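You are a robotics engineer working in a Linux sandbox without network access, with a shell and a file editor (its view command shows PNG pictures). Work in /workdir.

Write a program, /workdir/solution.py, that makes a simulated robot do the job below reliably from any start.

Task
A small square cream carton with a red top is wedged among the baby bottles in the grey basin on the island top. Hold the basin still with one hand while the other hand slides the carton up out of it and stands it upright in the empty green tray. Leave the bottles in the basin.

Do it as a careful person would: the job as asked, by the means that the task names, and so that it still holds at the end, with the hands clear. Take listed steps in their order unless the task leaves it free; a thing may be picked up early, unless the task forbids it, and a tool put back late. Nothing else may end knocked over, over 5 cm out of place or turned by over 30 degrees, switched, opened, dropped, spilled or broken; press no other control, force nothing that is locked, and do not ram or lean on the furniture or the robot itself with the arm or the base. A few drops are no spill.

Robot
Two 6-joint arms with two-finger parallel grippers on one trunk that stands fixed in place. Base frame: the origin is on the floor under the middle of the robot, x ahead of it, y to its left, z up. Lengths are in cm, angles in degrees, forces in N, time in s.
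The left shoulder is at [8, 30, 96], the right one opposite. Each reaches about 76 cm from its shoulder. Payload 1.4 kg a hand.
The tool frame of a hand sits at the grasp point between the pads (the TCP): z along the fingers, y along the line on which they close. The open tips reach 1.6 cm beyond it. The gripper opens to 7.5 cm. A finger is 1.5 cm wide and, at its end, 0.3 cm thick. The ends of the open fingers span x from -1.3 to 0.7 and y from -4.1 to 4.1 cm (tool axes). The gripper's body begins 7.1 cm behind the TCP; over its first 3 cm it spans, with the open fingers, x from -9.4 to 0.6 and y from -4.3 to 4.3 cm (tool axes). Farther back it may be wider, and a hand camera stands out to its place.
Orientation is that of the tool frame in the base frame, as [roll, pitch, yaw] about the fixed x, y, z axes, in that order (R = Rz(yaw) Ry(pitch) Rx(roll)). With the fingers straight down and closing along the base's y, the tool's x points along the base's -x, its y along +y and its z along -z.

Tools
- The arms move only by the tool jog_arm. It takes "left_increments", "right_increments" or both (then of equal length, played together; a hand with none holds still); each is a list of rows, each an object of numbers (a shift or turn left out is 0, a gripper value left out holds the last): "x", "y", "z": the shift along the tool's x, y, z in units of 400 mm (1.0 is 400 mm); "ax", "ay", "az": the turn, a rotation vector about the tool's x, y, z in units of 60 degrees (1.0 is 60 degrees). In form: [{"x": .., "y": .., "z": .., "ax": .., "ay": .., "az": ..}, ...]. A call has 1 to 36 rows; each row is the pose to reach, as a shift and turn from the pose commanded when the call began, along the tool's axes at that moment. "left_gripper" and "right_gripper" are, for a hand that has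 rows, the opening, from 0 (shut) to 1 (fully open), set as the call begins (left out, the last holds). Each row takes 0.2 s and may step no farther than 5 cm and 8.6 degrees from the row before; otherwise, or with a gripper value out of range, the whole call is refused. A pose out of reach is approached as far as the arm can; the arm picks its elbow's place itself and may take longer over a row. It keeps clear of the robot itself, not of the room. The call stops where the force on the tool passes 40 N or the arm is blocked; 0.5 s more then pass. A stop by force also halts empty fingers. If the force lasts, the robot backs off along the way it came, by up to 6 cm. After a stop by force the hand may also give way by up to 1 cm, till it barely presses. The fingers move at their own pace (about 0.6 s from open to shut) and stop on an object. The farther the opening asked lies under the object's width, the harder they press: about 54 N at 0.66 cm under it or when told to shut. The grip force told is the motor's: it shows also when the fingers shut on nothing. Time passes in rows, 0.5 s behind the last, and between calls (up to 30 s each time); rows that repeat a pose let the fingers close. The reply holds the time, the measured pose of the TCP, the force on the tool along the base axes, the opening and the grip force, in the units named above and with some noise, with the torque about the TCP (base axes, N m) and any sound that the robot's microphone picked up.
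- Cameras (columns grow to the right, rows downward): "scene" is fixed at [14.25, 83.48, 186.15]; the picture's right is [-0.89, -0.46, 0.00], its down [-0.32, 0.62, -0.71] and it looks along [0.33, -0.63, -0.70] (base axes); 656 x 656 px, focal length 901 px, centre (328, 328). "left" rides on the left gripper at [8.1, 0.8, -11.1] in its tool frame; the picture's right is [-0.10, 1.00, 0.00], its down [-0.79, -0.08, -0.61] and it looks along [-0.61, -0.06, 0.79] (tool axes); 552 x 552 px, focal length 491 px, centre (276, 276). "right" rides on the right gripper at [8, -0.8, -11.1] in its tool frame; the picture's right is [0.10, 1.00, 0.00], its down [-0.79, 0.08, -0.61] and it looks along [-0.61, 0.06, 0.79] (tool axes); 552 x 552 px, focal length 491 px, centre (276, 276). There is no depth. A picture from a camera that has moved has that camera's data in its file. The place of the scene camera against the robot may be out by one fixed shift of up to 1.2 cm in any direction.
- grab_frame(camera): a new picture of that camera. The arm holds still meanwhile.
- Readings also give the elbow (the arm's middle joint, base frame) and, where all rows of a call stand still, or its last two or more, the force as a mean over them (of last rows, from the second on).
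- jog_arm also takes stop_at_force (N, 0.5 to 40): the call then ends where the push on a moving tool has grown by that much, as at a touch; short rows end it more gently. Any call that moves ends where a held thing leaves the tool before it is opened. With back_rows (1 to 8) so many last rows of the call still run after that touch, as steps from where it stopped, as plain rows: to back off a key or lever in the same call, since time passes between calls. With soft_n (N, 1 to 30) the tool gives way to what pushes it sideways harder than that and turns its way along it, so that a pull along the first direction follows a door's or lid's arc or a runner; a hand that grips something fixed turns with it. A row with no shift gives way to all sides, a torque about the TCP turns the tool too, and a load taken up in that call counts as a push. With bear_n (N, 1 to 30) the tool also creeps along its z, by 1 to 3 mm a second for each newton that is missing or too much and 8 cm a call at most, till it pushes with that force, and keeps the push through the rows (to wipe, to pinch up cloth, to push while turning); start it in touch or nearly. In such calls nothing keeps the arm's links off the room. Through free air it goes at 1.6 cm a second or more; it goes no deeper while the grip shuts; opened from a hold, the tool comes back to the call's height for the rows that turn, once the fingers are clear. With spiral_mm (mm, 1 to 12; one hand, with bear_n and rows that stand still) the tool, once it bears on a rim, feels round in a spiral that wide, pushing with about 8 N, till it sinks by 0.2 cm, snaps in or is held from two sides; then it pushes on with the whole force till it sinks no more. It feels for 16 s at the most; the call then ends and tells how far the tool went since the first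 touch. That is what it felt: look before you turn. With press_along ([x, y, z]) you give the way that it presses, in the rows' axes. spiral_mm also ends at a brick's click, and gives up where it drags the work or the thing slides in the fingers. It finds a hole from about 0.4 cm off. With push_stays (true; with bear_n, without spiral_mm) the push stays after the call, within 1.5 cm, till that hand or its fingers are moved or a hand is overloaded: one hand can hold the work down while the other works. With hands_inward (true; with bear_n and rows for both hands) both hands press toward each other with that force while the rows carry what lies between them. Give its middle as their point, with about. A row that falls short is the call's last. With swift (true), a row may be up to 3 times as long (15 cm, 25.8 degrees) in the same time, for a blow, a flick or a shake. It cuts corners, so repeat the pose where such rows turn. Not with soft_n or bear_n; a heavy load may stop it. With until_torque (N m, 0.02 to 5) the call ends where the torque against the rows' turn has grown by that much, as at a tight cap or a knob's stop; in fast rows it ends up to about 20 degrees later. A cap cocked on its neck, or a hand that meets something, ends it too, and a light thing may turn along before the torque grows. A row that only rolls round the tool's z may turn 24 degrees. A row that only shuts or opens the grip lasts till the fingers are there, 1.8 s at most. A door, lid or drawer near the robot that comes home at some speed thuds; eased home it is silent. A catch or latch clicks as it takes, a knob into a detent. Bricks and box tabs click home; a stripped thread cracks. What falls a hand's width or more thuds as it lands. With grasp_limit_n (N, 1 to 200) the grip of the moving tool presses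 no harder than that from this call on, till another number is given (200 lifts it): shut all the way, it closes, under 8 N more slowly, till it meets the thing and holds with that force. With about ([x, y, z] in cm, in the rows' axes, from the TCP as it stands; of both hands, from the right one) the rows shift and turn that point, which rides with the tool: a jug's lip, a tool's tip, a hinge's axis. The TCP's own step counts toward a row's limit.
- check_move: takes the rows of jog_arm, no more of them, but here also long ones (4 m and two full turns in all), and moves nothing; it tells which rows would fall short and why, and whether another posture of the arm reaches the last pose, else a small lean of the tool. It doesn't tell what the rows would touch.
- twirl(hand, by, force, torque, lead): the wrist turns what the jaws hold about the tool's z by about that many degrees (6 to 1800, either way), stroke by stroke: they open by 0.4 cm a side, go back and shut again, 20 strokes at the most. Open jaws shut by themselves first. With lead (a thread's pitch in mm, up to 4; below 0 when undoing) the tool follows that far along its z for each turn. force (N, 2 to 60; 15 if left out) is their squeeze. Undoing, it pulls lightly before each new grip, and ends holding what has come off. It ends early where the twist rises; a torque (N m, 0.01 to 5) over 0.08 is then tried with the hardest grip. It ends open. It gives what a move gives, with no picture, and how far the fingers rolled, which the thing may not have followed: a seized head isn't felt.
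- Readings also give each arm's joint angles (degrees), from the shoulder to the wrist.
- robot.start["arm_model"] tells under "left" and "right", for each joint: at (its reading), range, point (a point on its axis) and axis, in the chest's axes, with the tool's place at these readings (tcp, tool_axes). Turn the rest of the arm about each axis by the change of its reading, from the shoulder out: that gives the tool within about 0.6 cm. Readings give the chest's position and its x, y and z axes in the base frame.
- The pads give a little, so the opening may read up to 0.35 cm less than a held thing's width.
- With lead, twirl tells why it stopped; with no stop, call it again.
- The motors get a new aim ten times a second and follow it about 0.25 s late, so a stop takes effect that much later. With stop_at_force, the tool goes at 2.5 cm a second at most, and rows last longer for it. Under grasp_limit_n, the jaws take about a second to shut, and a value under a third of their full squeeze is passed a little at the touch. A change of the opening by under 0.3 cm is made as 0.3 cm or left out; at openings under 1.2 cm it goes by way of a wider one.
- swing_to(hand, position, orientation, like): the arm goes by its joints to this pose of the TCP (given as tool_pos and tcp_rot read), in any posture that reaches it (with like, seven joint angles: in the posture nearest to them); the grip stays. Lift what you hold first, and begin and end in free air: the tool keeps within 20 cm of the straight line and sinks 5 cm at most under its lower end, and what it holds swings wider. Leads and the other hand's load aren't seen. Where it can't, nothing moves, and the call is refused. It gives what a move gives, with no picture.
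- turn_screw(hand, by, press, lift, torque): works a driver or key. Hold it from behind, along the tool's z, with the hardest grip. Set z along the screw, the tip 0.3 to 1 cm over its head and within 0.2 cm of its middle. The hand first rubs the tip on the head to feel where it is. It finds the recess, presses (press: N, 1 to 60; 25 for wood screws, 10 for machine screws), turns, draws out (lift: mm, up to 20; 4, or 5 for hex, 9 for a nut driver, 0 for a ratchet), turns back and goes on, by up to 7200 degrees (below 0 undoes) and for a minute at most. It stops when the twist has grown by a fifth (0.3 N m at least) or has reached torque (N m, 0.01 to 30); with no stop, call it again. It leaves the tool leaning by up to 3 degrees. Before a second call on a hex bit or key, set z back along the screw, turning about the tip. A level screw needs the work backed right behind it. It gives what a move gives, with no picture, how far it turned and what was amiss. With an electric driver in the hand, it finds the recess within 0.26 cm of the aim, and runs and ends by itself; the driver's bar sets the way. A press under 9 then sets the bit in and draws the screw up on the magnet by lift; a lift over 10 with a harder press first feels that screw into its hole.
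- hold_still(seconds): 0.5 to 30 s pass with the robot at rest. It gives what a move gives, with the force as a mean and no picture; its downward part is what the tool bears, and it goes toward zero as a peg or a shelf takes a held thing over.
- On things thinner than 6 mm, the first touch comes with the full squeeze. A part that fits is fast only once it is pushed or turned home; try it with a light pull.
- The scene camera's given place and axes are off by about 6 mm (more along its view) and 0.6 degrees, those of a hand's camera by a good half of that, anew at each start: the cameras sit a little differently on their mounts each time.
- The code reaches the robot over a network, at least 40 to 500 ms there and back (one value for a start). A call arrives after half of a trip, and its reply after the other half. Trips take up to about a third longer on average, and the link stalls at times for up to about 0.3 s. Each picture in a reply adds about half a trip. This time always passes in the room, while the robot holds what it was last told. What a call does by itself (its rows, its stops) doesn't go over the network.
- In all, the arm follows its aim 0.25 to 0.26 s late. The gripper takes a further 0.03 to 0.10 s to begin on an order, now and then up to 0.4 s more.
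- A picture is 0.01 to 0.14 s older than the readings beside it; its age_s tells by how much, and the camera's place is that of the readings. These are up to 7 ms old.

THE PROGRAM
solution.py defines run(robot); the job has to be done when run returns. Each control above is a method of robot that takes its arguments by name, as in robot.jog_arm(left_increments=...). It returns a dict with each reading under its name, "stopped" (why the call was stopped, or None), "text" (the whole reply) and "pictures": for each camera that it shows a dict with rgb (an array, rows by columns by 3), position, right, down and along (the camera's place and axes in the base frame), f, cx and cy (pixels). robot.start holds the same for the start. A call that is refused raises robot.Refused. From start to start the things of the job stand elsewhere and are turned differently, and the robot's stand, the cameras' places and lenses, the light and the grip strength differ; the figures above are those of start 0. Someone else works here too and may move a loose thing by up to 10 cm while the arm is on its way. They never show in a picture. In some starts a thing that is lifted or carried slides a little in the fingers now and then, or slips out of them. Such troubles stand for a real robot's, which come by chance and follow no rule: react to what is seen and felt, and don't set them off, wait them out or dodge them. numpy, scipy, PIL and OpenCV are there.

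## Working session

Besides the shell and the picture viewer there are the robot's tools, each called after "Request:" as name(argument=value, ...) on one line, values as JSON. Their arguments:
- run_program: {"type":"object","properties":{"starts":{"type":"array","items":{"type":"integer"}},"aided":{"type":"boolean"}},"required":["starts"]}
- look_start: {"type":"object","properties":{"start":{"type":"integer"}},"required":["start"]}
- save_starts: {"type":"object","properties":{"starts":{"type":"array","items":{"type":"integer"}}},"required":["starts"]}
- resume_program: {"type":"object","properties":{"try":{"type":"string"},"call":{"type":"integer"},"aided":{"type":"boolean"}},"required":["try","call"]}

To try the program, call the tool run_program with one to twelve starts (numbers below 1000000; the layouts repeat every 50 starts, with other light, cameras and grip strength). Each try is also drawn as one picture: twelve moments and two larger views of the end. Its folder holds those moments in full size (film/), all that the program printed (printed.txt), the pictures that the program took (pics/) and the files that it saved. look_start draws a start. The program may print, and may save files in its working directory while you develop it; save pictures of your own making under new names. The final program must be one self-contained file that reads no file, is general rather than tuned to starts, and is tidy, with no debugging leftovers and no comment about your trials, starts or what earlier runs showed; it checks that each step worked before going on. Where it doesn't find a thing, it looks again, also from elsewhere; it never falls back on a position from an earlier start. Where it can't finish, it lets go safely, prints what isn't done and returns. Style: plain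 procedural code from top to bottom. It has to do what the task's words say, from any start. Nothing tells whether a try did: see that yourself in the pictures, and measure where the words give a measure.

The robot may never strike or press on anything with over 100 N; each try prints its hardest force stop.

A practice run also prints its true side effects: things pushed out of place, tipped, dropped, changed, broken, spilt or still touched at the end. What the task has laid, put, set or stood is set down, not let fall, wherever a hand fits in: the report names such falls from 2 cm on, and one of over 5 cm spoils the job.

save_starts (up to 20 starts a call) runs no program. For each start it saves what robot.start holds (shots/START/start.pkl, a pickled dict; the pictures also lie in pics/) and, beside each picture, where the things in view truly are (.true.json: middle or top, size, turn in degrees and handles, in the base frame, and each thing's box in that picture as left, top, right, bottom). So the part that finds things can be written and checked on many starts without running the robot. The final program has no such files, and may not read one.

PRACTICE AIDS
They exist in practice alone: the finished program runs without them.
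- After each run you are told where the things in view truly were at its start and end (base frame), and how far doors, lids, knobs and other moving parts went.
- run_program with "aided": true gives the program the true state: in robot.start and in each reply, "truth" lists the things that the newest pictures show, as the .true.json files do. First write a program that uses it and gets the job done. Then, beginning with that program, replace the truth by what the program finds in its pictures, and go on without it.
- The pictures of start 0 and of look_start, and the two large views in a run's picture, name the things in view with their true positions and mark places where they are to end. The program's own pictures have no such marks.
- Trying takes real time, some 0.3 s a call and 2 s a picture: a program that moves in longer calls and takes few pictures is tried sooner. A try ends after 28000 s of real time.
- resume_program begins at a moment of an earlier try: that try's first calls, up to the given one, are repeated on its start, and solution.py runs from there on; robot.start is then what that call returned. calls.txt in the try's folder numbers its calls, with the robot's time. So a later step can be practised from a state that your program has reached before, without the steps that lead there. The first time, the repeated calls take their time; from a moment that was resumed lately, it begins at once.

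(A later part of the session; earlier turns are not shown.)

```bash
cd /workdir; ls; ls src dev; wc -l src/*.py; cat src/a_model.py src/b_plan.py
```

```text
dev
pics
runs
shots
solution.py
src
start0
tab.py
view
dev:
base.py
build.sh
bundle.py
col.py
debug.py
e_job_v1.py
exp1.py
fit.py
fits.pkl
grip_view.py
jo.py
kin.py
mot.py
ov.py
search1.py
show.py
sol_v2.py
sum.py
t_body.py
t_park.py
t_plan.py
t_plan2.py
t_scene.py
t_tray.py
v2
z.py

src:
a_model.py
b_plan.py
c_see.py
d_move.py
e_job.py
  216 src/a_model.py
  174 src/b_plan.py
  269 src/c_see.py
  125 src/d_move.py
  226 src/e_job.py
 1010 total
"""Holds the basin by its rim with one hand while the other lifts the cream carton out and stands it in the tray.

Lengths are in cm and angles in degrees. A pose is a 4 x 4 matrix; a place on the island is (x, y, yaw).
"""
import cv2
import numpy as np
from scipy.ndimage import gaussian_filter1d, maximum_filter1d
from scipy.spatial.distance import cdist
from scipy.spatial.transform import Rotation

# The arm's links and the ranges of its joints.
UPPER_ARM, FOREARM, WRIST, HAND, CRANK, ELBOW_BEND = 26.4, 25.22, 7.4, 16.64, 4.4, 13.77
JOINT_LOW = np.array([-148, -88, 2, -88, 2, -118])
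JOINT_HIGH = np.array([173, 118, 175, 88, 178, 118])
FULL_OPENING = 7.5
CAMERA = np.array([8.0, 0.0, -11.1])    # about where a hand's camera rides, in the tool's axes

# The shapes of the things. Outlines are (half length, half width, corner radius); heights are above the floor.
ISLAND_TOP = 90.5
RIM, LIP, RIM_TOP, BASIN_FLOOR = (15.67, 13.09, 5.33), 1.05, 103.4, 91.3
TUB, TUB_TOP = (16.8, 14.3, 5.0), 95.5
TRAY, TRAY_TOP, TRAY_FLOOR = (10.0, 7.0, 1.0), 95.5, 90.9
CARTON_HALF, RED_TOP, CARTON_TOP = 2.85, (2.65, 2.69, 0.0), 103.46
CAP_RADIUS, CAP_BOTTOM, CAP_TOP = 1.35, 103.8, 104.94
# The basin's packing, in its own axes: the carton's slot, and the bottles and teats as (x, y, radius, top).
SLOT = (8.0, 4.5, 0.0)
BOTTLES = [(8.5, -4.0, 2.9, 105.5), (8.5, -4.0, 2.0, 108.7), (-1.2, -5.8, 2.9, 106.3), (-8.6, -5.2, 2.9, 108.0),
           (-8.6, -5.2, 1.2, 111.5), (-6.6, 5.6, 2.9, 102.3), (2.8, 0.3, 2.45, 94.3), (2.8, 0.3, 1.3, 96.8),
           (1.2, 6.2, 2.45, 94.3), (1.2, 6.2, 1.3, 96.8)]

# The ways to grip: how far the fingers open, about how wide the held part is, and the squeeze in N.
BY_BODY = dict(opening=7.5, width=5.7, force=21)
BY_CAP = dict(opening=5.5, width=2.7, force=25)
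BY_RIM = dict(opening=4.0, width=1.0, force=15)
LIFT, HOVER = 14, 8                     # how high the carton is carried, and how high it waits over the tray
LOAD_SAG = np.array([0, -1.5, -1.2, -3.7, 0, 0])    # how far the carton's weight bends the soft joints
UP = np.array([0.0, 0.0, 1.0])


class Mishap(Exception):
    """A step didn't work: the hands have to let go and begin anew."""


# ---------------------------------------------------------------- poses and kinematics

def pose(position, axes):
    position, axes = np.asarray(position, float), np.asarray(axes, float)
    result = np.zeros(np.broadcast_shapes(position.shape[:-1], axes.shape[:-2]) + (4, 4))
    result[..., :3, :3], result[..., :3, 3], result[..., 3, 3] = axes, position, 1
    return result


def shift(vector):
    return pose(vector, np.eye(3))


def turn(axis, angles):
    vectors = np.multiply.outer(np.asarray(angles, float), np.eye(3)['xyz'.index(axis)])
    return pose(np.zeros(3), Rotation.from_rotvec(vectors, degrees=True).as_matrix())


def placed(place):
    return shift([place[0], place[1], 0]) @ turn('z', place[2])


def carried(poses, points):
    return np.asarray(points) @ np.swapaxes(poses[..., :3, :3], -1, -2) + poses[..., None, :3, 3]


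def combinations(*values):
    return [column.ravel() for column in np.meshgrid(*values, indexing='ij')]


def aimed(position, heading, tilt):
    """The tool pose that closes level and points along a heading, tilted up from straight down."""
    return shift(position) @ turn('z', heading) @ turn('y', 180 - np.asarray(tilt))


def heading_to(side, point):
    return np.degrees(np.arctan2(point[1] - 30 * side, point[0] - 6))


def chain(side, joints):
    """The tool's pose, and the shoulder, elbow and two wrist joints, at these joint angles (side 1 is left)."""
    q = np.moveaxis(np.asarray(joints, float), -1, 0)
    shoulder = shift([6, 30 * side, 96]) @ turn('z', -side * q[0]) @ shift([2, 0, 0])
    elbow = shoulder @ turn('y', q[1]) @ shift(UPPER_ARM * UP)
    wrist = elbow @ turn('y', q[2] - ELBOW_BEND) @ shift(FOREARM * UP)
    knuckle = wrist @ turn('y', q[3] + ELBOW_BEND) @ shift(WRIST * UP)
    tool = knuckle @ turn('x', side * (90 - q[4])) @ turn('z', -side * q[5]) @ shift([CRANK, 0, HAND])
    return tool, np.stack([part[..., :3, 3] for part in (shoulder, elbow, wrist, knuckle)], -2)


def forward(side, joints):
    return chain(side, joints)[0]


def inverse(side, tool):
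    """The joint angles for a tool pose, and the room that is left to the arm's limits (below 0: out of reach)."""
    x, z = tool[..., :3, 0], tool[..., :3, 2]
    knuckle = tool[..., :3, 3] - HAND * z - CRANK * x - [6, 30 * side, 96]
    heading = np.arctan2(knuckle[..., 1], knuckle[..., 0])
    ahead = np.stack([np.cos(heading), np.sin(heading), 0 * heading], -1)
    pitch = np.arctan2((z * ahead).sum(-1), z[..., 2]) % (2 * np.pi)
    yaw = np.arcsin(np.clip((z * np.cross(UP, ahead)).sum(-1), -1, 1))
    out = np.hypot(knuckle[..., 0], knuckle[..., 1]) - 2 - WRIST * np.sin(pitch)
    up = knuckle[..., 2] - WRIST * np.cos(pitch)
    span = np.hypot(out, up)
    fold = np.arccos(np.clip((span ** 2 - UPPER_ARM ** 2 - FOREARM ** 2) / (2 * UPPER_ARM * FOREARM), -1, 1))
    shoulder = np.arctan2(out, up) - np.arctan2(FOREARM * np.sin(fold), UPPER_ARM + FOREARM * np.cos(fold))
    elbow = fold + np.radians(ELBOW_BEND)
    unrolled = ahead * np.cos(pitch)[..., None] - UP * np.sin(pitch)[..., None]
    roll = np.arctan2((x * np.cross(z, unrolled)).sum(-1), (x * unrolled).sum(-1))
    joints = np.degrees(np.stack([-side * heading, shoulder, elbow, pitch - shoulder - elbow,
                                  np.pi / 2 + side * yaw, -side * roll], -1))
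    to_stops = np.minimum(joints - JOINT_LOW, JOINT_HIGH - joints).min(-1) / 4
    return joints, np.minimum(UPPER_ARM + FOREARM - span, to_stops)


# ---------------------------------------------------------------- clearances

def gripper_balls(opening):
    """The gripper as balls (x, y, z, radius) in the tool's axes: fingers, rail, housing and camera."""
    balls = []
    for z, back, thickness in [(1.6, -0.7, 0.3), (0.2, -1.8, 0.55), (-1.2, -3, 0.85), (-3, -4.7, 1.8),
                               (-4.8, -7, 2.8), (-7, -10, 2.8)]:
        balls += [(x, sign * y, z, 0) for x in np.linspace(back, 0.7, int((0.7 - back) / 2.5) + 2)
                  for y in (opening / 2, opening / 2 + thickness) for sign in (-1, 1)]
    balls += [(0.7, sign * opening / 2, z, 0) for z in (-2.1, -3.9, -5.5, -6.2, -7.9, -8.7) for sign in (-1, 1)]
    balls += [(x, y, z, 0) for x in (0.6, -4.7, -10) for y in np.linspace(-4.5, 4.5, 5) for z in (-7.1, -9.5)]
    balls += [(-4.4, 0, z, 3) for z in (-11, -14)] + [(x, 0, -12.5, 0.6) for x in np.arange(-0.5, 8, 1.5)]
    return np.array(balls + [(8.8, 0, -12.05, 1.7)])


def arm_balls(side, joints, opening):
    """The centres (base frame) and the radii of balls that cover the gripper and the arm's links."""
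    tool, links = chain(side, joints)
    gripper = gripper_balls(opening)
    parts = [links[..., i, :] * (1 - t) + links[..., i + 1, :] * t
             for i, count in enumerate((4, 5, 2)) for t in np.arange(1, count + 1) / count]
    return (np.concatenate([carried(tool, gripper[:, :3]), np.stack(parts, -2)], -2),
            np.r_[gripper[:, 3], np.full(len(parts), 3.8)])


def corner_distance(a, b):
    return np.hypot(np.maximum(a, 0), np.maximum(b, 0)) + np.minimum(np.maximum(a, b), 0)


def outside(points, outline):
    """How far points lie outside a rounded rectangle, seen from above."""
    length, width, radius = outline
    return corner_distance(np.abs(points[..., 0]) - length + radius, np.abs(points[..., 1]) - width + radius) - radius


def carton_within(things, name, outline):
    return name in things and outside((np.linalg.inv(things[name]) @ things['carton'])[:3, 3], outline) < -2


def to_basin(points, things):
    local = carried(np.linalg.inv(things['basin']), points)
    out, z = outside(local, RIM), local[..., 2]
    lip = corner_distance(np.abs(out + LIP / 2) - LIP / 2, np.abs(z - RIM_TOP + 0.25) - 0.25)
    wall = corner_distance(np.abs(out + 0.9 + 0.13 * (RIM_TOP - z)) - 0.15, z - RIM_TOP)
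    return np.minimum(np.minimum(lip, wall), corner_distance(np.abs(outside(local, TUB) + 1) - 1, z - TUB_TOP))


def to_bottles(points, things):
    local = carried(np.linalg.inv(things['basin']), points)
    return np.min([corner_distance(np.hypot(local[..., 0] - x, local[..., 1] - y) - radius, local[..., 2] - top)
                   for x, y, radius, top in BOTTLES], 0)


def to_tray(points, things):
    local = carried(np.linalg.inv(things['tray']), points)
    return corner_distance(np.abs(outside(local, TRAY)) - 0.3, local[..., 2] - TRAY_TOP)


def to_carton(points, things):
    local = carried(np.linalg.inv(things['carton']), points)
    return corner_distance(outside(local, (CARTON_HALF, CARTON_HALF, 0)), local[..., 2] - CAP_TOP)


def to_island(points, things):
    return points[..., 2] - ISLAND_TOP


SURROUNDINGS = (to_basin, to_bottles, to_tray, to_island)


def clearance(balls, things, obstacles=SURROUNDINGS):
    centres, radii = balls
    return (np.min([distance(centres, things) for distance in obstacles], 0) - radii).min(-1)


def gap(balls, other):
    """For each posture of one arm, its least distance to all given postures of the other."""
    centres, radii = other[0].reshape(-1, 3), np.broadcast_to(other[1], other[0].shape[:-1]).ravel()
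    return np.array([(cdist(one, centres) - balls[1][:, None] - radii).min() for one in balls[0]])


def outline_points(outline, z, step):
    """Points along a rounded rectangle, and its outward normals there."""
    length, width, radius = outline
    points, normals = [], []
    for quarter in range(4):
        u, v = (length - radius, width - radius)[::1 if quarter % 2 == 0 else -1]
        straight, curved = max(1, int(2 * v / step)), int(radius * np.pi / 2 / step)
        along = np.r_[v * ((2 * np.arange(straight) + 1) / straight - 1), np.full(curved, v)]
        angle = np.r_[np.zeros(straight), (np.arange(curved) + 0.5) / max(curved, 1) * np.pi / 2]
        normal = np.stack([np.cos(angle), np.sin(angle), 0 * angle], 1)
        point = np.stack([0 * along + u, along, 0 * along + z], 1) + radius * normal
        points.append(carried(turn('z', 90 * quarter), point))
        normals.append(carried(turn('z', 90 * quarter), normal))
    return np.concatenate(points), np.concatenate(normals)


# ---------------------------------------------------------------- planning

def tilt_of(tool):
    return np.degrees(np.arccos(-tool[2, 2]))


def finger_poses(carton, heading, tilt, ahead, depth):
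    """Tool poses with the fingers' lowest corners so far beyond the carton's middle and so deep below its top."""
    corners = turn('z', heading) @ shift(np.stack([ahead, 0 * ahead, -depth], -1))
    return shift(carton[:3, 3] + CARTON_TOP * UP) @ corners @ turn('y', 180 - tilt) @ shift([-0.7, 0, -1.6])


def grips_by(way, side, carton):
    """The tool poses for one way of gripping the carton, with their tilts, their depths and how well they hold."""
    toward = heading_to(side, carton[:3, 3])
    if way is BY_CAP:
        swivel, tilt, depth = combinations(np.arange(-70, 71, 2.5), np.arange(30, 86, 2.5), [0])
        ahead = np.interp(tilt, [30, 45, 60, 75], [-0.5, 0, 0.5, 1.3])
        merit = -0.04 * np.abs(tilt - 77.5)
    else:
        face, skew, tilt, ahead, depth = combinations([0, -90], [-4, 0, 4], np.arange(45, 83, 2.5),
                                                      [0.5, 1, 1.5, 2], [2, 2.5, 3, 3.5])
        swivel = (np.degrees(np.arctan2(carton[1, 0], carton[0, 0])) - toward) % 90 + face + skew
        merit = 0.9 * depth - 0.3 * np.abs(ahead - 1.5) - 0.08 * np.abs(skew)
    return finger_poses(carton, toward + swivel, tilt, ahead, depth), tilt, depth, merit - 0.005 * np.abs(swivel)


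def above(tool, height):
    """The tool raised, and drawn back a little so that the arm needs no more reach for it."""
    return shift(np.asarray(height)[..., None] * (UP - 0.45 * tool[..., :3, 2] * [1, 1, 0])) @ tool


def plan_set_down(side, things, height, tilt):
    """The tool pose that stands the carton nearest to the tray's middle within easy reach, and its merit."""
    x, y, swivel = combinations(np.arange(-5, 5.1, 1), np.arange(-2, 2.1, 1), [0, -15, 15, -30, 30])
    spots = np.stack([x, y, 0 * x + height], 1)
    poses = aimed(carried(things['tray'], spots), heading_to(side, things['tray'][:3, 3]) + swivel, tilt)
    joints, spare = inverse(side, poses)
    spare = np.minimum(spare, inverse(side, shift(4 * UP) @ poses)[1] + 1)
    room = clearance(arm_balls(side, joints, FULL_OPENING), things)
    merit = (-outside(spots, TRAY) - TRAY[1] - 0.02 * np.hypot(x, y) - 0.005 * np.abs(swivel)
             + 1.5 * np.minimum(spare - 2, 0) + 1.5 * np.minimum(room - 2.5, 0))
    return poses[merit.argmax()], merit.max()


def plan_pick(side, things, ways=(BY_BODY, BY_CAP), other=None):
    """The surest grip on the carton that has room around it and from which this arm also reaches the tray."""
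    grips = []
    for way in ways:
        poses, tilt, depth, merit = grips_by(way, side, things['carton'])
        tilts = np.arange(tilt.min(), tilt.max() + 5, 5)
        reaches_tray = [plan_set_down(side, things, CARTON_TOP + 0.7 - depth.mean(), each)[1] for each in tilts]
        joints, spare = inverse(side, poses)
        centres, radii = arm_balls(side, joints, way['opening'] - 0.3)
        apart = np.min([distance(centres, things) for distance in SURROUNDINGS], 0) - radii
        before = arm_balls(side, inverse(side, above(poses, depth + 3))[0], way['opening'])
        room = np.minimum((apart + 0.9 * (radii == 0)).min(1), clearance(before, things) + 0.5)
        lifted = inverse(side, shift(LIFT * UP) @ poses)[1]
        merit += (2 * np.minimum(room - 1.8, 0) - 10 * (apart.min(1) < 0.55) + 1.5 * np.minimum(spare - 1.5, 0)
                  + 0.1 * np.minimum(lifted - 2, 0) + 0.5 * np.interp(tilt, tilts, reaches_tray))
        best = np.argsort(-merit)[:100]
        if other is not None:
            merit[best] += 0.5 * np.minimum(gap((centres[best], radii), other) - 4, 0)
        i = best[merit[best].argmax()]
        grips.append(dict(way, pose=poses[i], depth=depth[i], merit=merit[i]))
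    return max(grips, key=lambda grip: grip['merit'])


def carton_in_hand(grip, carton):
    """Points on the held carton's sides, in the tool's axes."""
    sides = [outline_points((CARTON_HALF, CARTON_HALF, 0.8), z, 1.2)[0]
             for z in np.linspace(BASIN_FLOOR, CARTON_TOP, 7)]
    return carried(np.linalg.inv(grip['pose']) @ carton, np.concatenate(sides))


def plan_lift(side, things, grip, start):
    """Joint angles that raise the gripped carton from a tool pose, drawing it in where the arm's reach runs out."""
    load = carton_in_hand(grip, things['carton'])
    steps = np.stack(combinations(np.linspace(-1, 1, 5), np.linspace(-1, 1, 5), [-2, 0, 2]), 1)
    path, drift = [start], np.zeros(3)
    for height in np.arange(1, LIFT + 0.1):
        drifts = drift + steps * min(1, height / 3)
        poses = shift(drifts * [1, 1, 0] + height * UP) @ start @ turn('y', -drifts[:, 2])
        joints, spare = inverse(side, poses)
        carton = carried(poses, load), 0
        room = np.min([clearance(carton, things, (to_basin, to_tray)) - 0.7,
                       clearance(carton, things, (to_bottles,)) + max(0, 1.4 - 0.2 * height),
                       clearance(arm_balls(side, joints, grip['width']), things)], 0)
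        higher = inverse(side, shift(min(3, LIFT - height) * UP) @ poses)[1]
        cost = (4 * np.minimum(spare - 1.5, 0) ** 2 + 0.3 * np.minimum(higher - 1.5, 0) ** 2
                + 3 * np.minimum(room - 1.8, 0) ** 2
                + (drifts ** 2 + 3 * (drifts - drift) ** 2) @ [0.01, 0.01, 0.003])
        drift = drifts[cost.argmin()]
        path.append(poses[cost.argmin()])
    return inverse(side, np.array(path))[0]


def route(side, start, end, things, opening, load=None):
    """Joint angles from one posture to another, raising the arm on the way as far as the things below demand."""
    t = np.linspace(0, 1, 25)
    arch = np.sin(np.pi * t) ** 0.7
    routes = np.array([start + np.outer(t, end - start) + np.outer(arch, [0, -rise, 0, 0, 0, 0])
                       for rise in np.arange(0, 31, 1.5)])
    flat = routes.reshape(-1, 6)
    room = clearance(arm_balls(side, flat, opening), things, SURROUNDINGS + (to_carton,) * (load is None))
    if load is not None:
        room = np.minimum(room, clearance((carried(forward(side, flat), load), 0), things))
    room = room.reshape(len(routes), -1)
    wanted = np.minimum(4, np.minimum(room[0, 0] + 12 * t, room[0, -1] + 12 * (1 - t)) - 0.3)
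    return routes[(np.minimum(room - wanted, 0).min(1) - 0.02 * np.arange(len(routes))).argmax()]


def plan_across(side, things, grip, start, end):
    return route(side, start, end, things, grip['width'], carton_in_hand(grip, things['carton']))


def plan_placing(side, things, grip, start):
    """Joint angles for taking the gripped carton from a posture to the tray, and for lowering it there."""
    height = grip['pose'][2, 3] - things['carton'][2, 3] + TRAY_FLOOR - BASIN_FLOOR
    lower = plan_lift(side, things, grip, plan_set_down(side, things, height, tilt_of(grip['pose']))[0])[::-1]
    return plan_across(side, things, grip, start, lower[0]), lower


def backed_off(tool):
    return shift(3 * UP) @ tool @ shift(-4 * UP)


def plan_hold(side, things):
    """The pinch on the basin's rim that keeps clear of the bottles and of the other arm at its work."""
    points, normals = outline_points(np.subtract(RIM, LIP / 2), RIM_TOP - 0.25, 1.5)
    at, slant, sweep, flip = combinations(np.arange(len(points)), [5, 15, 25, 35, 45, 55],
                                          np.arange(-60, 61, 10), [90, -90])
    outward = np.degrees(np.arctan2(normals[at, 1], normals[at, 0]))
    pinches = (things['basin'] @ aimed(points[at], outward + 180, slant) @ turn('x', sweep) @ turn('z', flip)
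               @ shift(np.multiply.outer(np.interp(slant, [5, 35], [0.8, 0.2]), UP)))
    joints, spare = inverse(side, pinches)
    spare = np.minimum(spare, inverse(side, backed_off(pinches))[1] + 0.5)
    on_corner = np.abs(normals[at, :2]).min(1) > 0.01
    merit = 1.5 * np.minimum(spare - 2, 0) - 0.025 * slant - 0.0003 * sweep ** 2 - 0.4 * on_corner
    best = np.argsort(-merit)[:900]
    centres, radii = arm_balls(side, joints[best], BY_RIM['opening'])
    tips = np.linalg.norm(centres - pinches[best, None, :3, 3], axis=-1) < 4.2
    room = np.minimum(clearance((centres, radii), things, (to_bottles, to_carton, to_tray, to_island)),
                      clearance((centres, radii - 5 * tips), things, (to_basin,)) + 0.7)
    merit = merit[best] + 1.5 * np.minimum(room - 2.5, 0)
    best, merit = best[np.argsort(-merit)[:300]], -np.sort(-merit)[:300]
    grip = plan_pick(-side, things)
    lift = plan_lift(-side, things, grip, grip['pose'])
    across, lower = plan_placing(-side, things, grip, lift[-1])
    balls = arm_balls(side, joints[best], BY_RIM['width'])
    merit += np.minimum(gap(balls, arm_balls(-side, lift[::7], FULL_OPENING)) - 5, 0)
    merit += 0.2 * np.clip(gap(balls, arm_balls(-side, np.r_[across[::6], lower[::7]], FULL_OPENING)) - 6, -4, 0)
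    return pinches[best[merit.argmax()]]


def plan_view(side, things, target, other, distance, aside=0):
    """A tool pose from which the hand's camera sees a point from about that distance, turned aside if asked."""
    swivel, tilt, back, up = combinations(np.arange(-30, 31, 10), np.arange(25, 61, 5),
                                          np.arange(0, 27, 2), np.arange(6, 27, 2))
    poses = (shift(target) @ turn('z', heading_to(side, target) + swivel) @ shift(np.stack([-back, 0 * up, up], 1))
             @ turn('y', 180 - tilt))
    sight = carried(np.linalg.inv(poses), [target])[:, 0] - CAMERA
    off_axis = np.degrees(np.arctan2(-sight[:, 0], sight[:, 2]))
    joints, spare = inverse(side, poses)
    merit = (np.minimum(spare - 2, 0) - 0.15 * np.abs(np.linalg.norm(sight, axis=1) - distance)
             - 0.02 * (off_axis - 22) ** 2 - 0.03 * np.abs(tilt - 50) - 0.03 * np.abs(swivel - aside))
    best = np.argsort(-merit)[:500]
    balls = arm_balls(side, joints[best], FULL_OPENING)
    rays = target + np.linspace(0.15, 1, 20)[:, None] * (carried(poses[best], [CAMERA]) - target)
    merit = (merit[best] + np.minimum(clearance(balls, things) - 5, 0) + np.minimum(gap(balls, other) - 6, 0)
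             + 0.4 * np.minimum(clearance((rays, 0), things, (to_bottles,)) - 2.5, 0))
    return poses[best[merit.argmax()]]
```

```bash
cd /workdir; cat src/d_move.py dev/debug.py src/e_job.py; cat dev/build.sh; cat dev/sum.py
```

```text
# ---------------------------------------------------------------- moving

def read_pose(arm):
    reading, name = arm['reading'], arm['name']
    return pose(reading[name + '_tool_pos'],
                Rotation.from_euler('xyz', reading[name + '_tcp_rot'], degrees=True).as_matrix())


def joints_of(arm):
    """The arm's true joint angles: its readings, put right by the offsets that its camera has shown."""
    return inverse(arm['side'], read_pose(arm))[0] + arm['offsets']


def pose_of(arm):
    return forward(arm['side'], joints_of(arm))


def width_of(arm):
    return arm['reading'][arm['name'] + '_width']


def jog(robot, arm, path, opening=None, lag=None, **options):
    """One call through true joint angles, aimed beyond them by the joints' present lag, or by one to come."""
    side, name = arm['side'], arm['name']
    lags = arm['lag'] if lag is None else np.linspace(arm['lag'], lag, len(path) + 1)[1:]
    aims = forward(side, path - arm['offsets'] + lags)
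    relative = np.linalg.inv(arm['aim']) @ aims
    numbers = np.c_[relative[:, :3, 3] / 40, Rotation.from_matrix(relative[:, :3, :3]).as_rotvec(degrees=True) / 60]
    options[name + '_increments'] = [dict(zip(('x', 'y', 'z', 'ax', 'ay', 'az'), row)) for row in numbers.tolist()]
    if opening is not None:
        options[name + '_gripper'] = float(np.clip(opening / FULL_OPENING, 0, 1))
    before = joints_of(arm)
    arm['reading'] = reply = robot.jog_arm(**options)
    stopped = reply['stopped'] or ('out of reach' if 'out of reach' in reply['text'] else None)
    arm['aim'] = read_pose(arm) if stopped else aims[-1]
    arm['lag'] = inverse(side, arm['aim'])[0] - inverse(side, read_pose(arm))[0]
    DEBUG('jog', arm, path, before, options)
    return stopped


def follow(robot, arm, path, step=2.5, rows_a_call=34, **options):
    """Takes the arm along true joint angles at about step cm a row. Returns why it was stopped, if it was."""
    corners = np.vstack([joints_of(arm), path])
    way = np.maximum(np.linalg.norm(np.diff(forward(arm['side'], corners)[:, :3, 3], axis=0), axis=1) / step,
                     np.linalg.norm(np.diff(corners, axis=0), axis=1) / (2 * step))
    way = np.r_[0, np.cumsum(way + 1e-6)]
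    at = np.linspace(0, way[-1], int(np.ceil(way[-1])) + 1)[1:]
    rows = np.stack([np.interp(at, way, column) for column in corners.T], 1)
    for part in np.array_split(rows, int(np.ceil(len(rows) / rows_a_call))):
        stopped = jog(robot, arm, np.vstack([part, part[-1]]), **options)
        if stopped:
            return stopped
    return None


def straight(arm, goal, start=None):
    """Joint angles along the straight line to a pose."""
    start = pose_of(arm) if start is None else start
    swing = Rotation.from_matrix(goal[:3, :3] @ start[:3, :3].T).as_rotvec()
    t = np.linspace(0, 1, 9)[1:, None]
    axes = Rotation.from_rotvec(t * swing).as_matrix() @ start[:3, :3]
    return inverse(arm['side'], pose(start[:3, 3] * (1 - t) + goal[:3, 3] * t, axes))[0]


def go(robot, arm, path, step=2.5, **options):
    """Follows a path through what should be free air."""
    stopped = follow(robot, arm, path, step, **options)
    if stopped:
        raise Mishap(f"the {arm['name']} hand was stopped on its way ({stopped})")


def settle(robot, arm, goal, tolerance=0.2):
    """Works off what the soft joints leave between the hand and its goal."""
    for _ in range(3):
        if np.linalg.norm(pose_of(arm)[:3, 3] - goal[:3, 3]) < tolerance:
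            break
        go(robot, arm, inverse(arm['side'], goal)[0])


def travel(robot, arm, goal, opening):
    """Takes the empty hand over the things to a pose."""
    path = route(arm['side'], joints_of(arm), inverse(arm['side'], goal)[0], arm['things'], opening)
    go(robot, arm, path, 3, opening=opening)


def set_grip(robot, arm, opening, **options):
    jog(robot, arm, np.array([joints_of(arm)] * 3), opening, **options)


def raised(side, outward, reach, height, tilt):
    """A tool pose near the arm's shoulder, above everything on the island."""
    return shift([6, 30 * side, 0]) @ turn('z', side * outward) @ aimed([reach, 0, height], 0, tilt)


def park(robot, arm):
    """Takes the empty hand up and outward, out of the way of the other arm and of the scene camera."""
    goal, (x, y, z) = raised(arm['side'], 40, 20, 114, 55), pose_of(arm)[:3, 3]
    if np.linalg.norm(goal[:3, 3] - [x, y, z]) < 4:
        return
    if arm['things']:
        travel(robot, arm, goal, width_of(arm))
    else:
        path = straight(arm, aimed([x, y, 100], 0, 10)) if z < 98 else np.zeros((0, 6))
        go(robot, arm, np.vstack([path, inverse(arm['side'], goal)[0]]), 3)


def balls_of(arm):
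    return arm_balls(arm['side'], joints_of(arm)[None], width_of(arm))


def picture_from(robot, camera):
    reply = robot.grab_frame(camera=camera)
    DEBUG('shot', camera, reply)
    return reply['pictures'][camera]


def hand_picture(robot, arm):
    """A picture of the hand's camera, with the camera's place put right by the arm's offsets."""
    picture, correction = dict(picture_from(robot, arm['name'])), pose_of(arm) @ np.linalg.inv(read_pose(arm))
    picture['position'] = carried(correction, [picture['position']])[0]
    for axis in ('right', 'down', 'along'):
        picture[axis] = correction[:3, :3] @ picture[axis]
    return picture


import pickle
LOG=[]
np.set_printoptions(precision=2,suppress=True,linewidth=200)
OUT=open('trace.txt','w')
def say(*a):
    print(*a,file=OUT,flush=True)
def DEBUG(kind,*a):
    if kind=='jog':
        arm,path,before,options=a; r=arm['reading']; n=arm['name']; T=pose_of(arm); G=forward(arm['side'],path[-1])
        extra=[l for l in r['text'].split('\n') if not l.startswith(('left_','right_','time','chest')) and 'joints allow' not in l]
        d=path[-1]-np.vstack([before,path])[max(-5,-len(path)-1)]
        JOGS.append((n,path,before,joints_of(arm),arm['lag'],arm['offsets'],width_of(arm),r[n+'_grip_force'])); pickle.dump(JOGS,open('jogs.pkl','wb'))
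        say(f"t{r['time']:.1f}",n[0],len(path),*[f'{k[-7:]}={v:.2f}' for k,v in options.items() if 'incr' not in k and k!='press_along'],'at',np.round(T[:3,3],1),'err',np.round(T[:3,3]-G[:3,3],1),
            'lag',np.round(arm['lag'],1),'dq',np.round(d).astype(int),'Fz',r[n+'_wrist_force'][2],'w',r[n+'_width'],r[n+'_grip_force'],r['stopped'] or '',' '.join(extra)[:200])
    elif kind=='fit':
        pic,things,x,shares,scores=a
        say('fit',x,{str(k):round(float(v),2) for k,v in shares.items()},scores)
        im=pic['rgb'].copy()
        for name,_,P,_ in edges_of(pic,things):
            for u,v in project(pic,carried(things[name],P)):
                if np.isfinite(u) and abs(u)<2000 and abs(v)<2000: cv2.circle(im,(int(u),int(v)),1,(0,255,0),-1)
        LOG.append(1); cv2.imwrite(f'fit{len(LOG)}.png',im[::-1,::-1,::-1] if im.shape[0]<600 else im[...,::-1])
    elif kind=='truth':
        tag,r=a; o=[]
        for t in r.get('truth') or []:
            if t['name'] in('bottle basin','tablet tray','lid') and 'centre' in t: o+=[t['name'][:3],t['centre'],int(t['yaw']),t['tilt']]
        say('   truth',tag,*o)
    elif kind=='shot':
        cam,r=a
        if r.get('truth'): DEBUG('truth',cam,r)
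        else: say('   shot',cam)
    elif kind=='keep':
        KEPT.append(a); pickle.dump(KEPT,open('kept.pkl','wb'))
    else: say(kind,*a)
KEPT=[]
JOGS=[]
# ---------------------------------------------------------------- looking about

def survey(robot, arms, before):
    """Finds the things with the scene camera, and what that doesn't show with the hands' cameras."""
    things = {name: before[name] for name in ['basin'] if name in before} | find_things(picture_from(robot, 'scene'))
    for arm, outward in [(arm, outward) for outward in (-25, 5) for arm in arms]:
        if len(things) < 3:
            go(robot, arm, inverse(arm['side'], raised(arm['side'], outward, 30, 116, 35))[0], 3, opening=FULL_OPENING)
            things = find_things(hand_picture(robot, arm)) | things
            park(robot, arm)
    if len(things) < 3:
        raise Mishap('not found: ' + ', '.join(sorted({'basin', 'carton', 'tray'} - set(things))))
    return things


def check_unmoved(robot, scene):
    picture = picture_from(robot, 'scene')
    seen = dict(tray=find_tray(picture, scene['tray']), carton=(find_basin(picture) or {}).get('carton'))
    for name, now in seen.items():
        DEBUG('unmoved', name, None if now is None else (now - scene[name])[:2, 3])
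        if now is not None and np.linalg.norm((now - scene[name])[:2, 3]) > 1.5:
            raise Mishap(f'the {name} has been moved')


def follow_tray(robot, scene, things):
    """Tells whether the scene camera shows the tray in a new place; if so, moves it in both records."""
    tray = find_tray(picture_from(robot, 'scene'), scene['tray'])
    if tray is None or tray is scene['tray']:
        return False
    things['tray'] = shift((things['tray'] - scene['tray'])[:3, 3]) @ tray
    DEBUG('MOVED', (tray - scene['tray'])[:2, 3])
    scene['tray'] = tray
    return True


def look_at_carton(robot, arm, other, distance):
    """Puts the arm's record of the things right from close by. The basin's rim also shows the arm's offsets."""
    things = arm['things']
    for aside in (0, 20, -20):
        cap = things['carton'][:3, 3] + CAP_TOP * UP
        travel(robot, arm, plan_view(arm['side'], things, cap, balls_of(other), distance, aside), FULL_OPENING)
        if carton_within(things, 'basin', RIM):
            fit = fit_hand_view(picture_from(robot, arm['name']), arm['side'], read_pose(arm), things)
            if fit:
                arm['offsets'], seen = fit
                things.update(seen, tray=shift((seen['basin'] - things['basin'])[:3, 3]) @ things['tray'])
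                return
        else:
            carton = find_standing_carton(hand_picture(robot, arm), TRAY_FLOOR)
            if carton is not None:
                correction = shift((carton - things['carton'])[:3, 3] * [1, 1, 0])
                things.update(carton=carton, basin=correction @ things['basin'], tray=correction @ things['tray'])
                return
    raise Mishap(f"the {arm['name']} hand's camera didn't find the carton")


def look_at_tray(robot, arm, other):
    things = arm['things']
    middle = things['tray'][:3, 3] + TRAY_FLOOR * UP
    travel(robot, arm, plan_view(arm['side'], things, middle, balls_of(other), 32), FULL_OPENING)
    tray = find_tray(hand_picture(robot, arm))
    DEBUG('tray was', things['tray'][:2, 3])
    if tray is not None and np.linalg.norm((tray - things['tray'])[:3, 3]) < 4:
        things['tray'] = tray


# ---------------------------------------------------------------- the job

def holds_carton(arm):
    return arm['grip'] is not None and 2.2 < width_of(arm) < 6.3


def hold_basin(robot, arm, other, scene):
    look_at_carton(robot, arm, other, 26)
    pinch = plan_hold(arm['side'], arm['things'])
    travel(robot, arm, backed_off(pinch), BY_RIM['opening'])
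    settle(robot, arm, backed_off(pinch), 0.4)
    check_unmoved(robot, scene)
    arm['release'] = BY_RIM['opening']
    go(robot, arm, straight(arm, pinch), 1.2)
    settle(robot, arm, pinch, 0.3)
    set_grip(robot, arm, 0, grasp_limit_n=BY_RIM['force'])
    if not 0.2 < width_of(arm) < 3.2:
        raise Mishap("the basin's rim wasn't caught")


def grip_carton(robot, arm, grip):
    """Lowers the fingers around the carton's body, or beside its cap till they rest on its top, and shuts them."""
    goal, depth = grip['pose'], grip['depth']
    DEBUG('grip', depth, round(tilt_of(goal)), round(grip['merit'], 1))
    travel(robot, arm, above(goal, depth + 3.5), grip['opening'])
    settle(robot, arm, above(goal, depth + 3.5), 0.4)
    arm['release'] = grip['opening']
    go(robot, arm, straight(arm, above(goal, depth + 0.8)), 0.8)
    settle(robot, arm, above(goal, depth + 0.8), 0.25)
    if depth:
        go(robot, arm, straight(arm, goal), 0.7)
    else:
        set_grip(robot, arm, grip['width'] + 1.2)
        for push in (0.4, 1.0, 1.6):
            go(robot, arm, inverse(arm['side'], shift(-push * UP) @ goal)[0], 0.5)
            if push > 0.5 and pose_of(arm)[2, 3] > goal[2, 3] - push + 0.45:
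                break
    DEBUG('touch', round(pose_of(arm)[2, 3] - goal[2, 3], 2))
    if pose_of(arm)[2, 3] < goal[2, 3] + 1:
        set_grip(robot, arm, 0, grasp_limit_n=grip['force'])
        arm['grip'] = dict(grip, pose=pose_of(arm))


def lift_carton(robot, arm, other):
    """Grips the carton and slides it up clear of its neighbours, anew if it is missed or slips."""
    side, things, ways = arm['side'], arm['things'], (BY_BODY, BY_CAP)
    for _ in range(6):
        look_at_carton(robot, arm, other, 20)
        grip_carton(robot, arm, plan_pick(side, things, ways, balls_of(other)))
        if holds_carton(arm):
            lift = plan_lift(side, things, arm['grip'], pose_of(arm))
            stopped = jog(robot, arm, np.linspace(lift[0], lift[1], 6), lag=LOAD_SAG)
            if stopped or follow(robot, arm, lift[2:], 1.5, rows_a_call=7):
                set_grip(robot, arm, 0)
                if holds_carton(arm):
                    raise Mishap("the carton doesn't come up")
        else:
            ways = (BY_CAP,)
        if holds_carton(arm):
            return
        print('The carton is not in the hand; gripping it again.')
        let_go(robot, arm)
    raise Mishap("the carton can't be kept in the hand")


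def set_down(robot, arm, path):
    """Lowers the carton along a path till it bears its own weight. False if it meets something well before the end."""
    end = forward(arm['side'], path[-1])
    if len(path) > 3:
        go(robot, arm, path[:-2], 1.2)
        if pose_of(arm)[2, 3] > end[2, 3] + 3.8:
            return False
    goal = inverse(arm['side'], shift(-0.3 * UP) @ end)[0]
    go(robot, arm, goal, 0.7)
    jog(robot, arm, np.array([goal] * 8), lag=np.zeros(6))
    DEBUG('down', round(pose_of(arm)[2, 3] - end[2, 3], 2))
    return True


def place_carton(robot, arm, other, scene):
    """Takes the carton over the tray, wherever that is by then, and stands it there."""
    side, things, lower = arm['side'], arm['things'], None
    for _ in range(6):
        if not holds_carton(arm):
            raise Mishap('the carton has left the hand')
        if follow_tray(robot, scene, things) or lower is None:
            across, lower = plan_placing(side, things, arm['grip'], joints_of(arm))
            if gap(balls_of(other), arm_balls(side, np.r_[across[::3], lower[::3]], FULL_OPENING))[0] < 3:
                let_go(robot, other)
                park(robot, other)
            go(robot, arm, np.r_[across, lower[:-HOVER]], 2, rows_a_call=14)
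        elif set_down(robot, arm, lower[-HOVER:]):
            things['carton'] = pose_of(arm) @ np.linalg.inv(arm['grip']['pose']) @ things['carton']
            arm['grip'] = None
            return
        else:
            jog(robot, arm, np.linspace(joints_of(arm), lower[-HOVER - 1], 12), lag=LOAD_SAG)
    raise Mishap("the carton can't be set down in the tray")


def put_back(robot, arm):
    """Returns the carton to where it was gripped."""
    side, things, grip = arm['side'], arm['things'], arm['grip']
    lift = plan_lift(side, things, grip, grip['pose'])
    away = np.linalg.norm((forward(side, lift) - pose_of(arm))[:, :3, 3], axis=1)
    if away.min() > 3:
        go(robot, arm, plan_across(side, things, grip, joints_of(arm), lift[-1]), 2, rows_a_call=14)
    set_down(robot, arm, lift[-1 if away.min() > 3 else away.argmin()::-1])


def let_go(robot, arm):
    """Opens the hand and draws it back from what it was at; a carton that it still carries is first put back."""
    if holds_carton(arm):
        put_back(robot, arm)
    arm['grip'] = None
    if arm['release']:
        set_grip(robot, arm, arm['release'])
        if width_of(arm) < arm['release'] - 1:
            raise Mishap(f"the {arm['name']} hand didn't open")
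        arm['release'] = None
        go(robot, arm, straight(arm, backed_off(pose_of(arm))), 1.5)


def move_carton(robot, picker, holder, scene):
    picker['things'], holder['things'] = dict(scene), dict(scene)
    look_at_carton(robot, picker, holder, 22)
    look_at_tray(robot, picker, holder)
    park(robot, picker)
    check_unmoved(robot, scene)
    if carton_within(scene, 'basin', RIM):
        hold_basin(robot, holder, picker, scene)
    lift_carton(robot, picker, holder)
    place_carton(robot, picker, holder, scene)


def run(robot):
    # Of each arm are kept: its last reading and aim, the offsets and lag of its joints, the things as its camera
    # places them, its grip on the carton, and the opening with which it is to let go.
    arms = [dict(name=name, side=side, reading=robot.start, offsets=np.zeros(6), lag=np.zeros(6), things=None,
                 grip=None, release=None) for name, side in (('left', 1), ('right', -1))]
    for arm in arms:
        arm['aim'] = read_pose(arm)
    scene = {}
    for tries_left in (4, 3, 2, 1, 0):
        try:
            for arm in arms:
                let_go(robot, arm)
                park(robot, arm)
            scene = survey(robot, arms, scene)
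            if carton_within(scene, 'tray', TRAY):
                DEBUG('end', (np.linalg.inv(scene['tray']) @ scene['carton'])[:3, 3])
                print('The carton stands upright in the tray.')
                return
            if tries_left:
                arms.sort(key=lambda arm: -plan_pick(arm['side'], scene)['merit'] - 0.02 * arm['side'] * scene['tray'][1, 3])
                move_carton(robot, arms[0], arms[1], scene)
        except (Mishap, robot.Refused) as problem:
            print(f'A step failed: {problem}')
            DEBUG('FAILED', problem)
    print('Not done: the carton was not seen standing upright in the tray.')
cd /workdir; cat src/a_model.py src/b_plan.py src/c_see.py src/d_move.py dev/debug.py src/e_job.py > solution.py; python -c "exec(open('solution.py').read())"; rm -f trace.txt
import sys,glob,re
for d in sorted(sum([glob.glob(f'runs/{p}_start*') for p in sys.argv[1:]],[]),key=lambda d:(d[:8],int(d.split('start')[1]))):
    try: L=open(d+'/trace.txt').read().split('\n')
    except Exception as e: print(d,e); continue
    o=[d[5:].replace('_start','/')]
    sh=[]; by=[]; um=[]
    for i,l in enumerate(L):
        if l.startswith('fit [') :
            b=re.search(r"'basin': ([\d.]+)",l); c=re.search(r"'carton': ([\d.]+)",l); sh.append((b and float(b[1]) or 0,c and float(c[1]) or 0))
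        elif l.startswith('beyond'): by.append(float(re.findall(r'-?[\d.]+',l)[0]))
        elif l.startswith('unmoved carton'): um.append('-' if 'None' in l else '%.1f'%sum(float(x)**2 for x in re.findall(r'-?[\d.]+',l))**.5)
        elif l.startswith(('touch','down','FAILED','end','MOVED')): o.append(re.sub(' +',' ',l)[:90])
        elif 'limit_n=' in l: o.append('w'+re.search(r' w ([\d.]+)',l)[1])
        elif 'stopped' in l or 'out of reach' in l: o.append('STOP('+l.split()[0]+' '+re.search(r' at \[([^]]*)\]',l)[1].split()[-1]+' '+l[l.find(' w '):][:75]+')')
    print(*o,'| shares',min([s[0] for s in sh],default=0),min([s[1] for s in sh],default=0),'beyond',max(by,default=0),'basin',*um)
```

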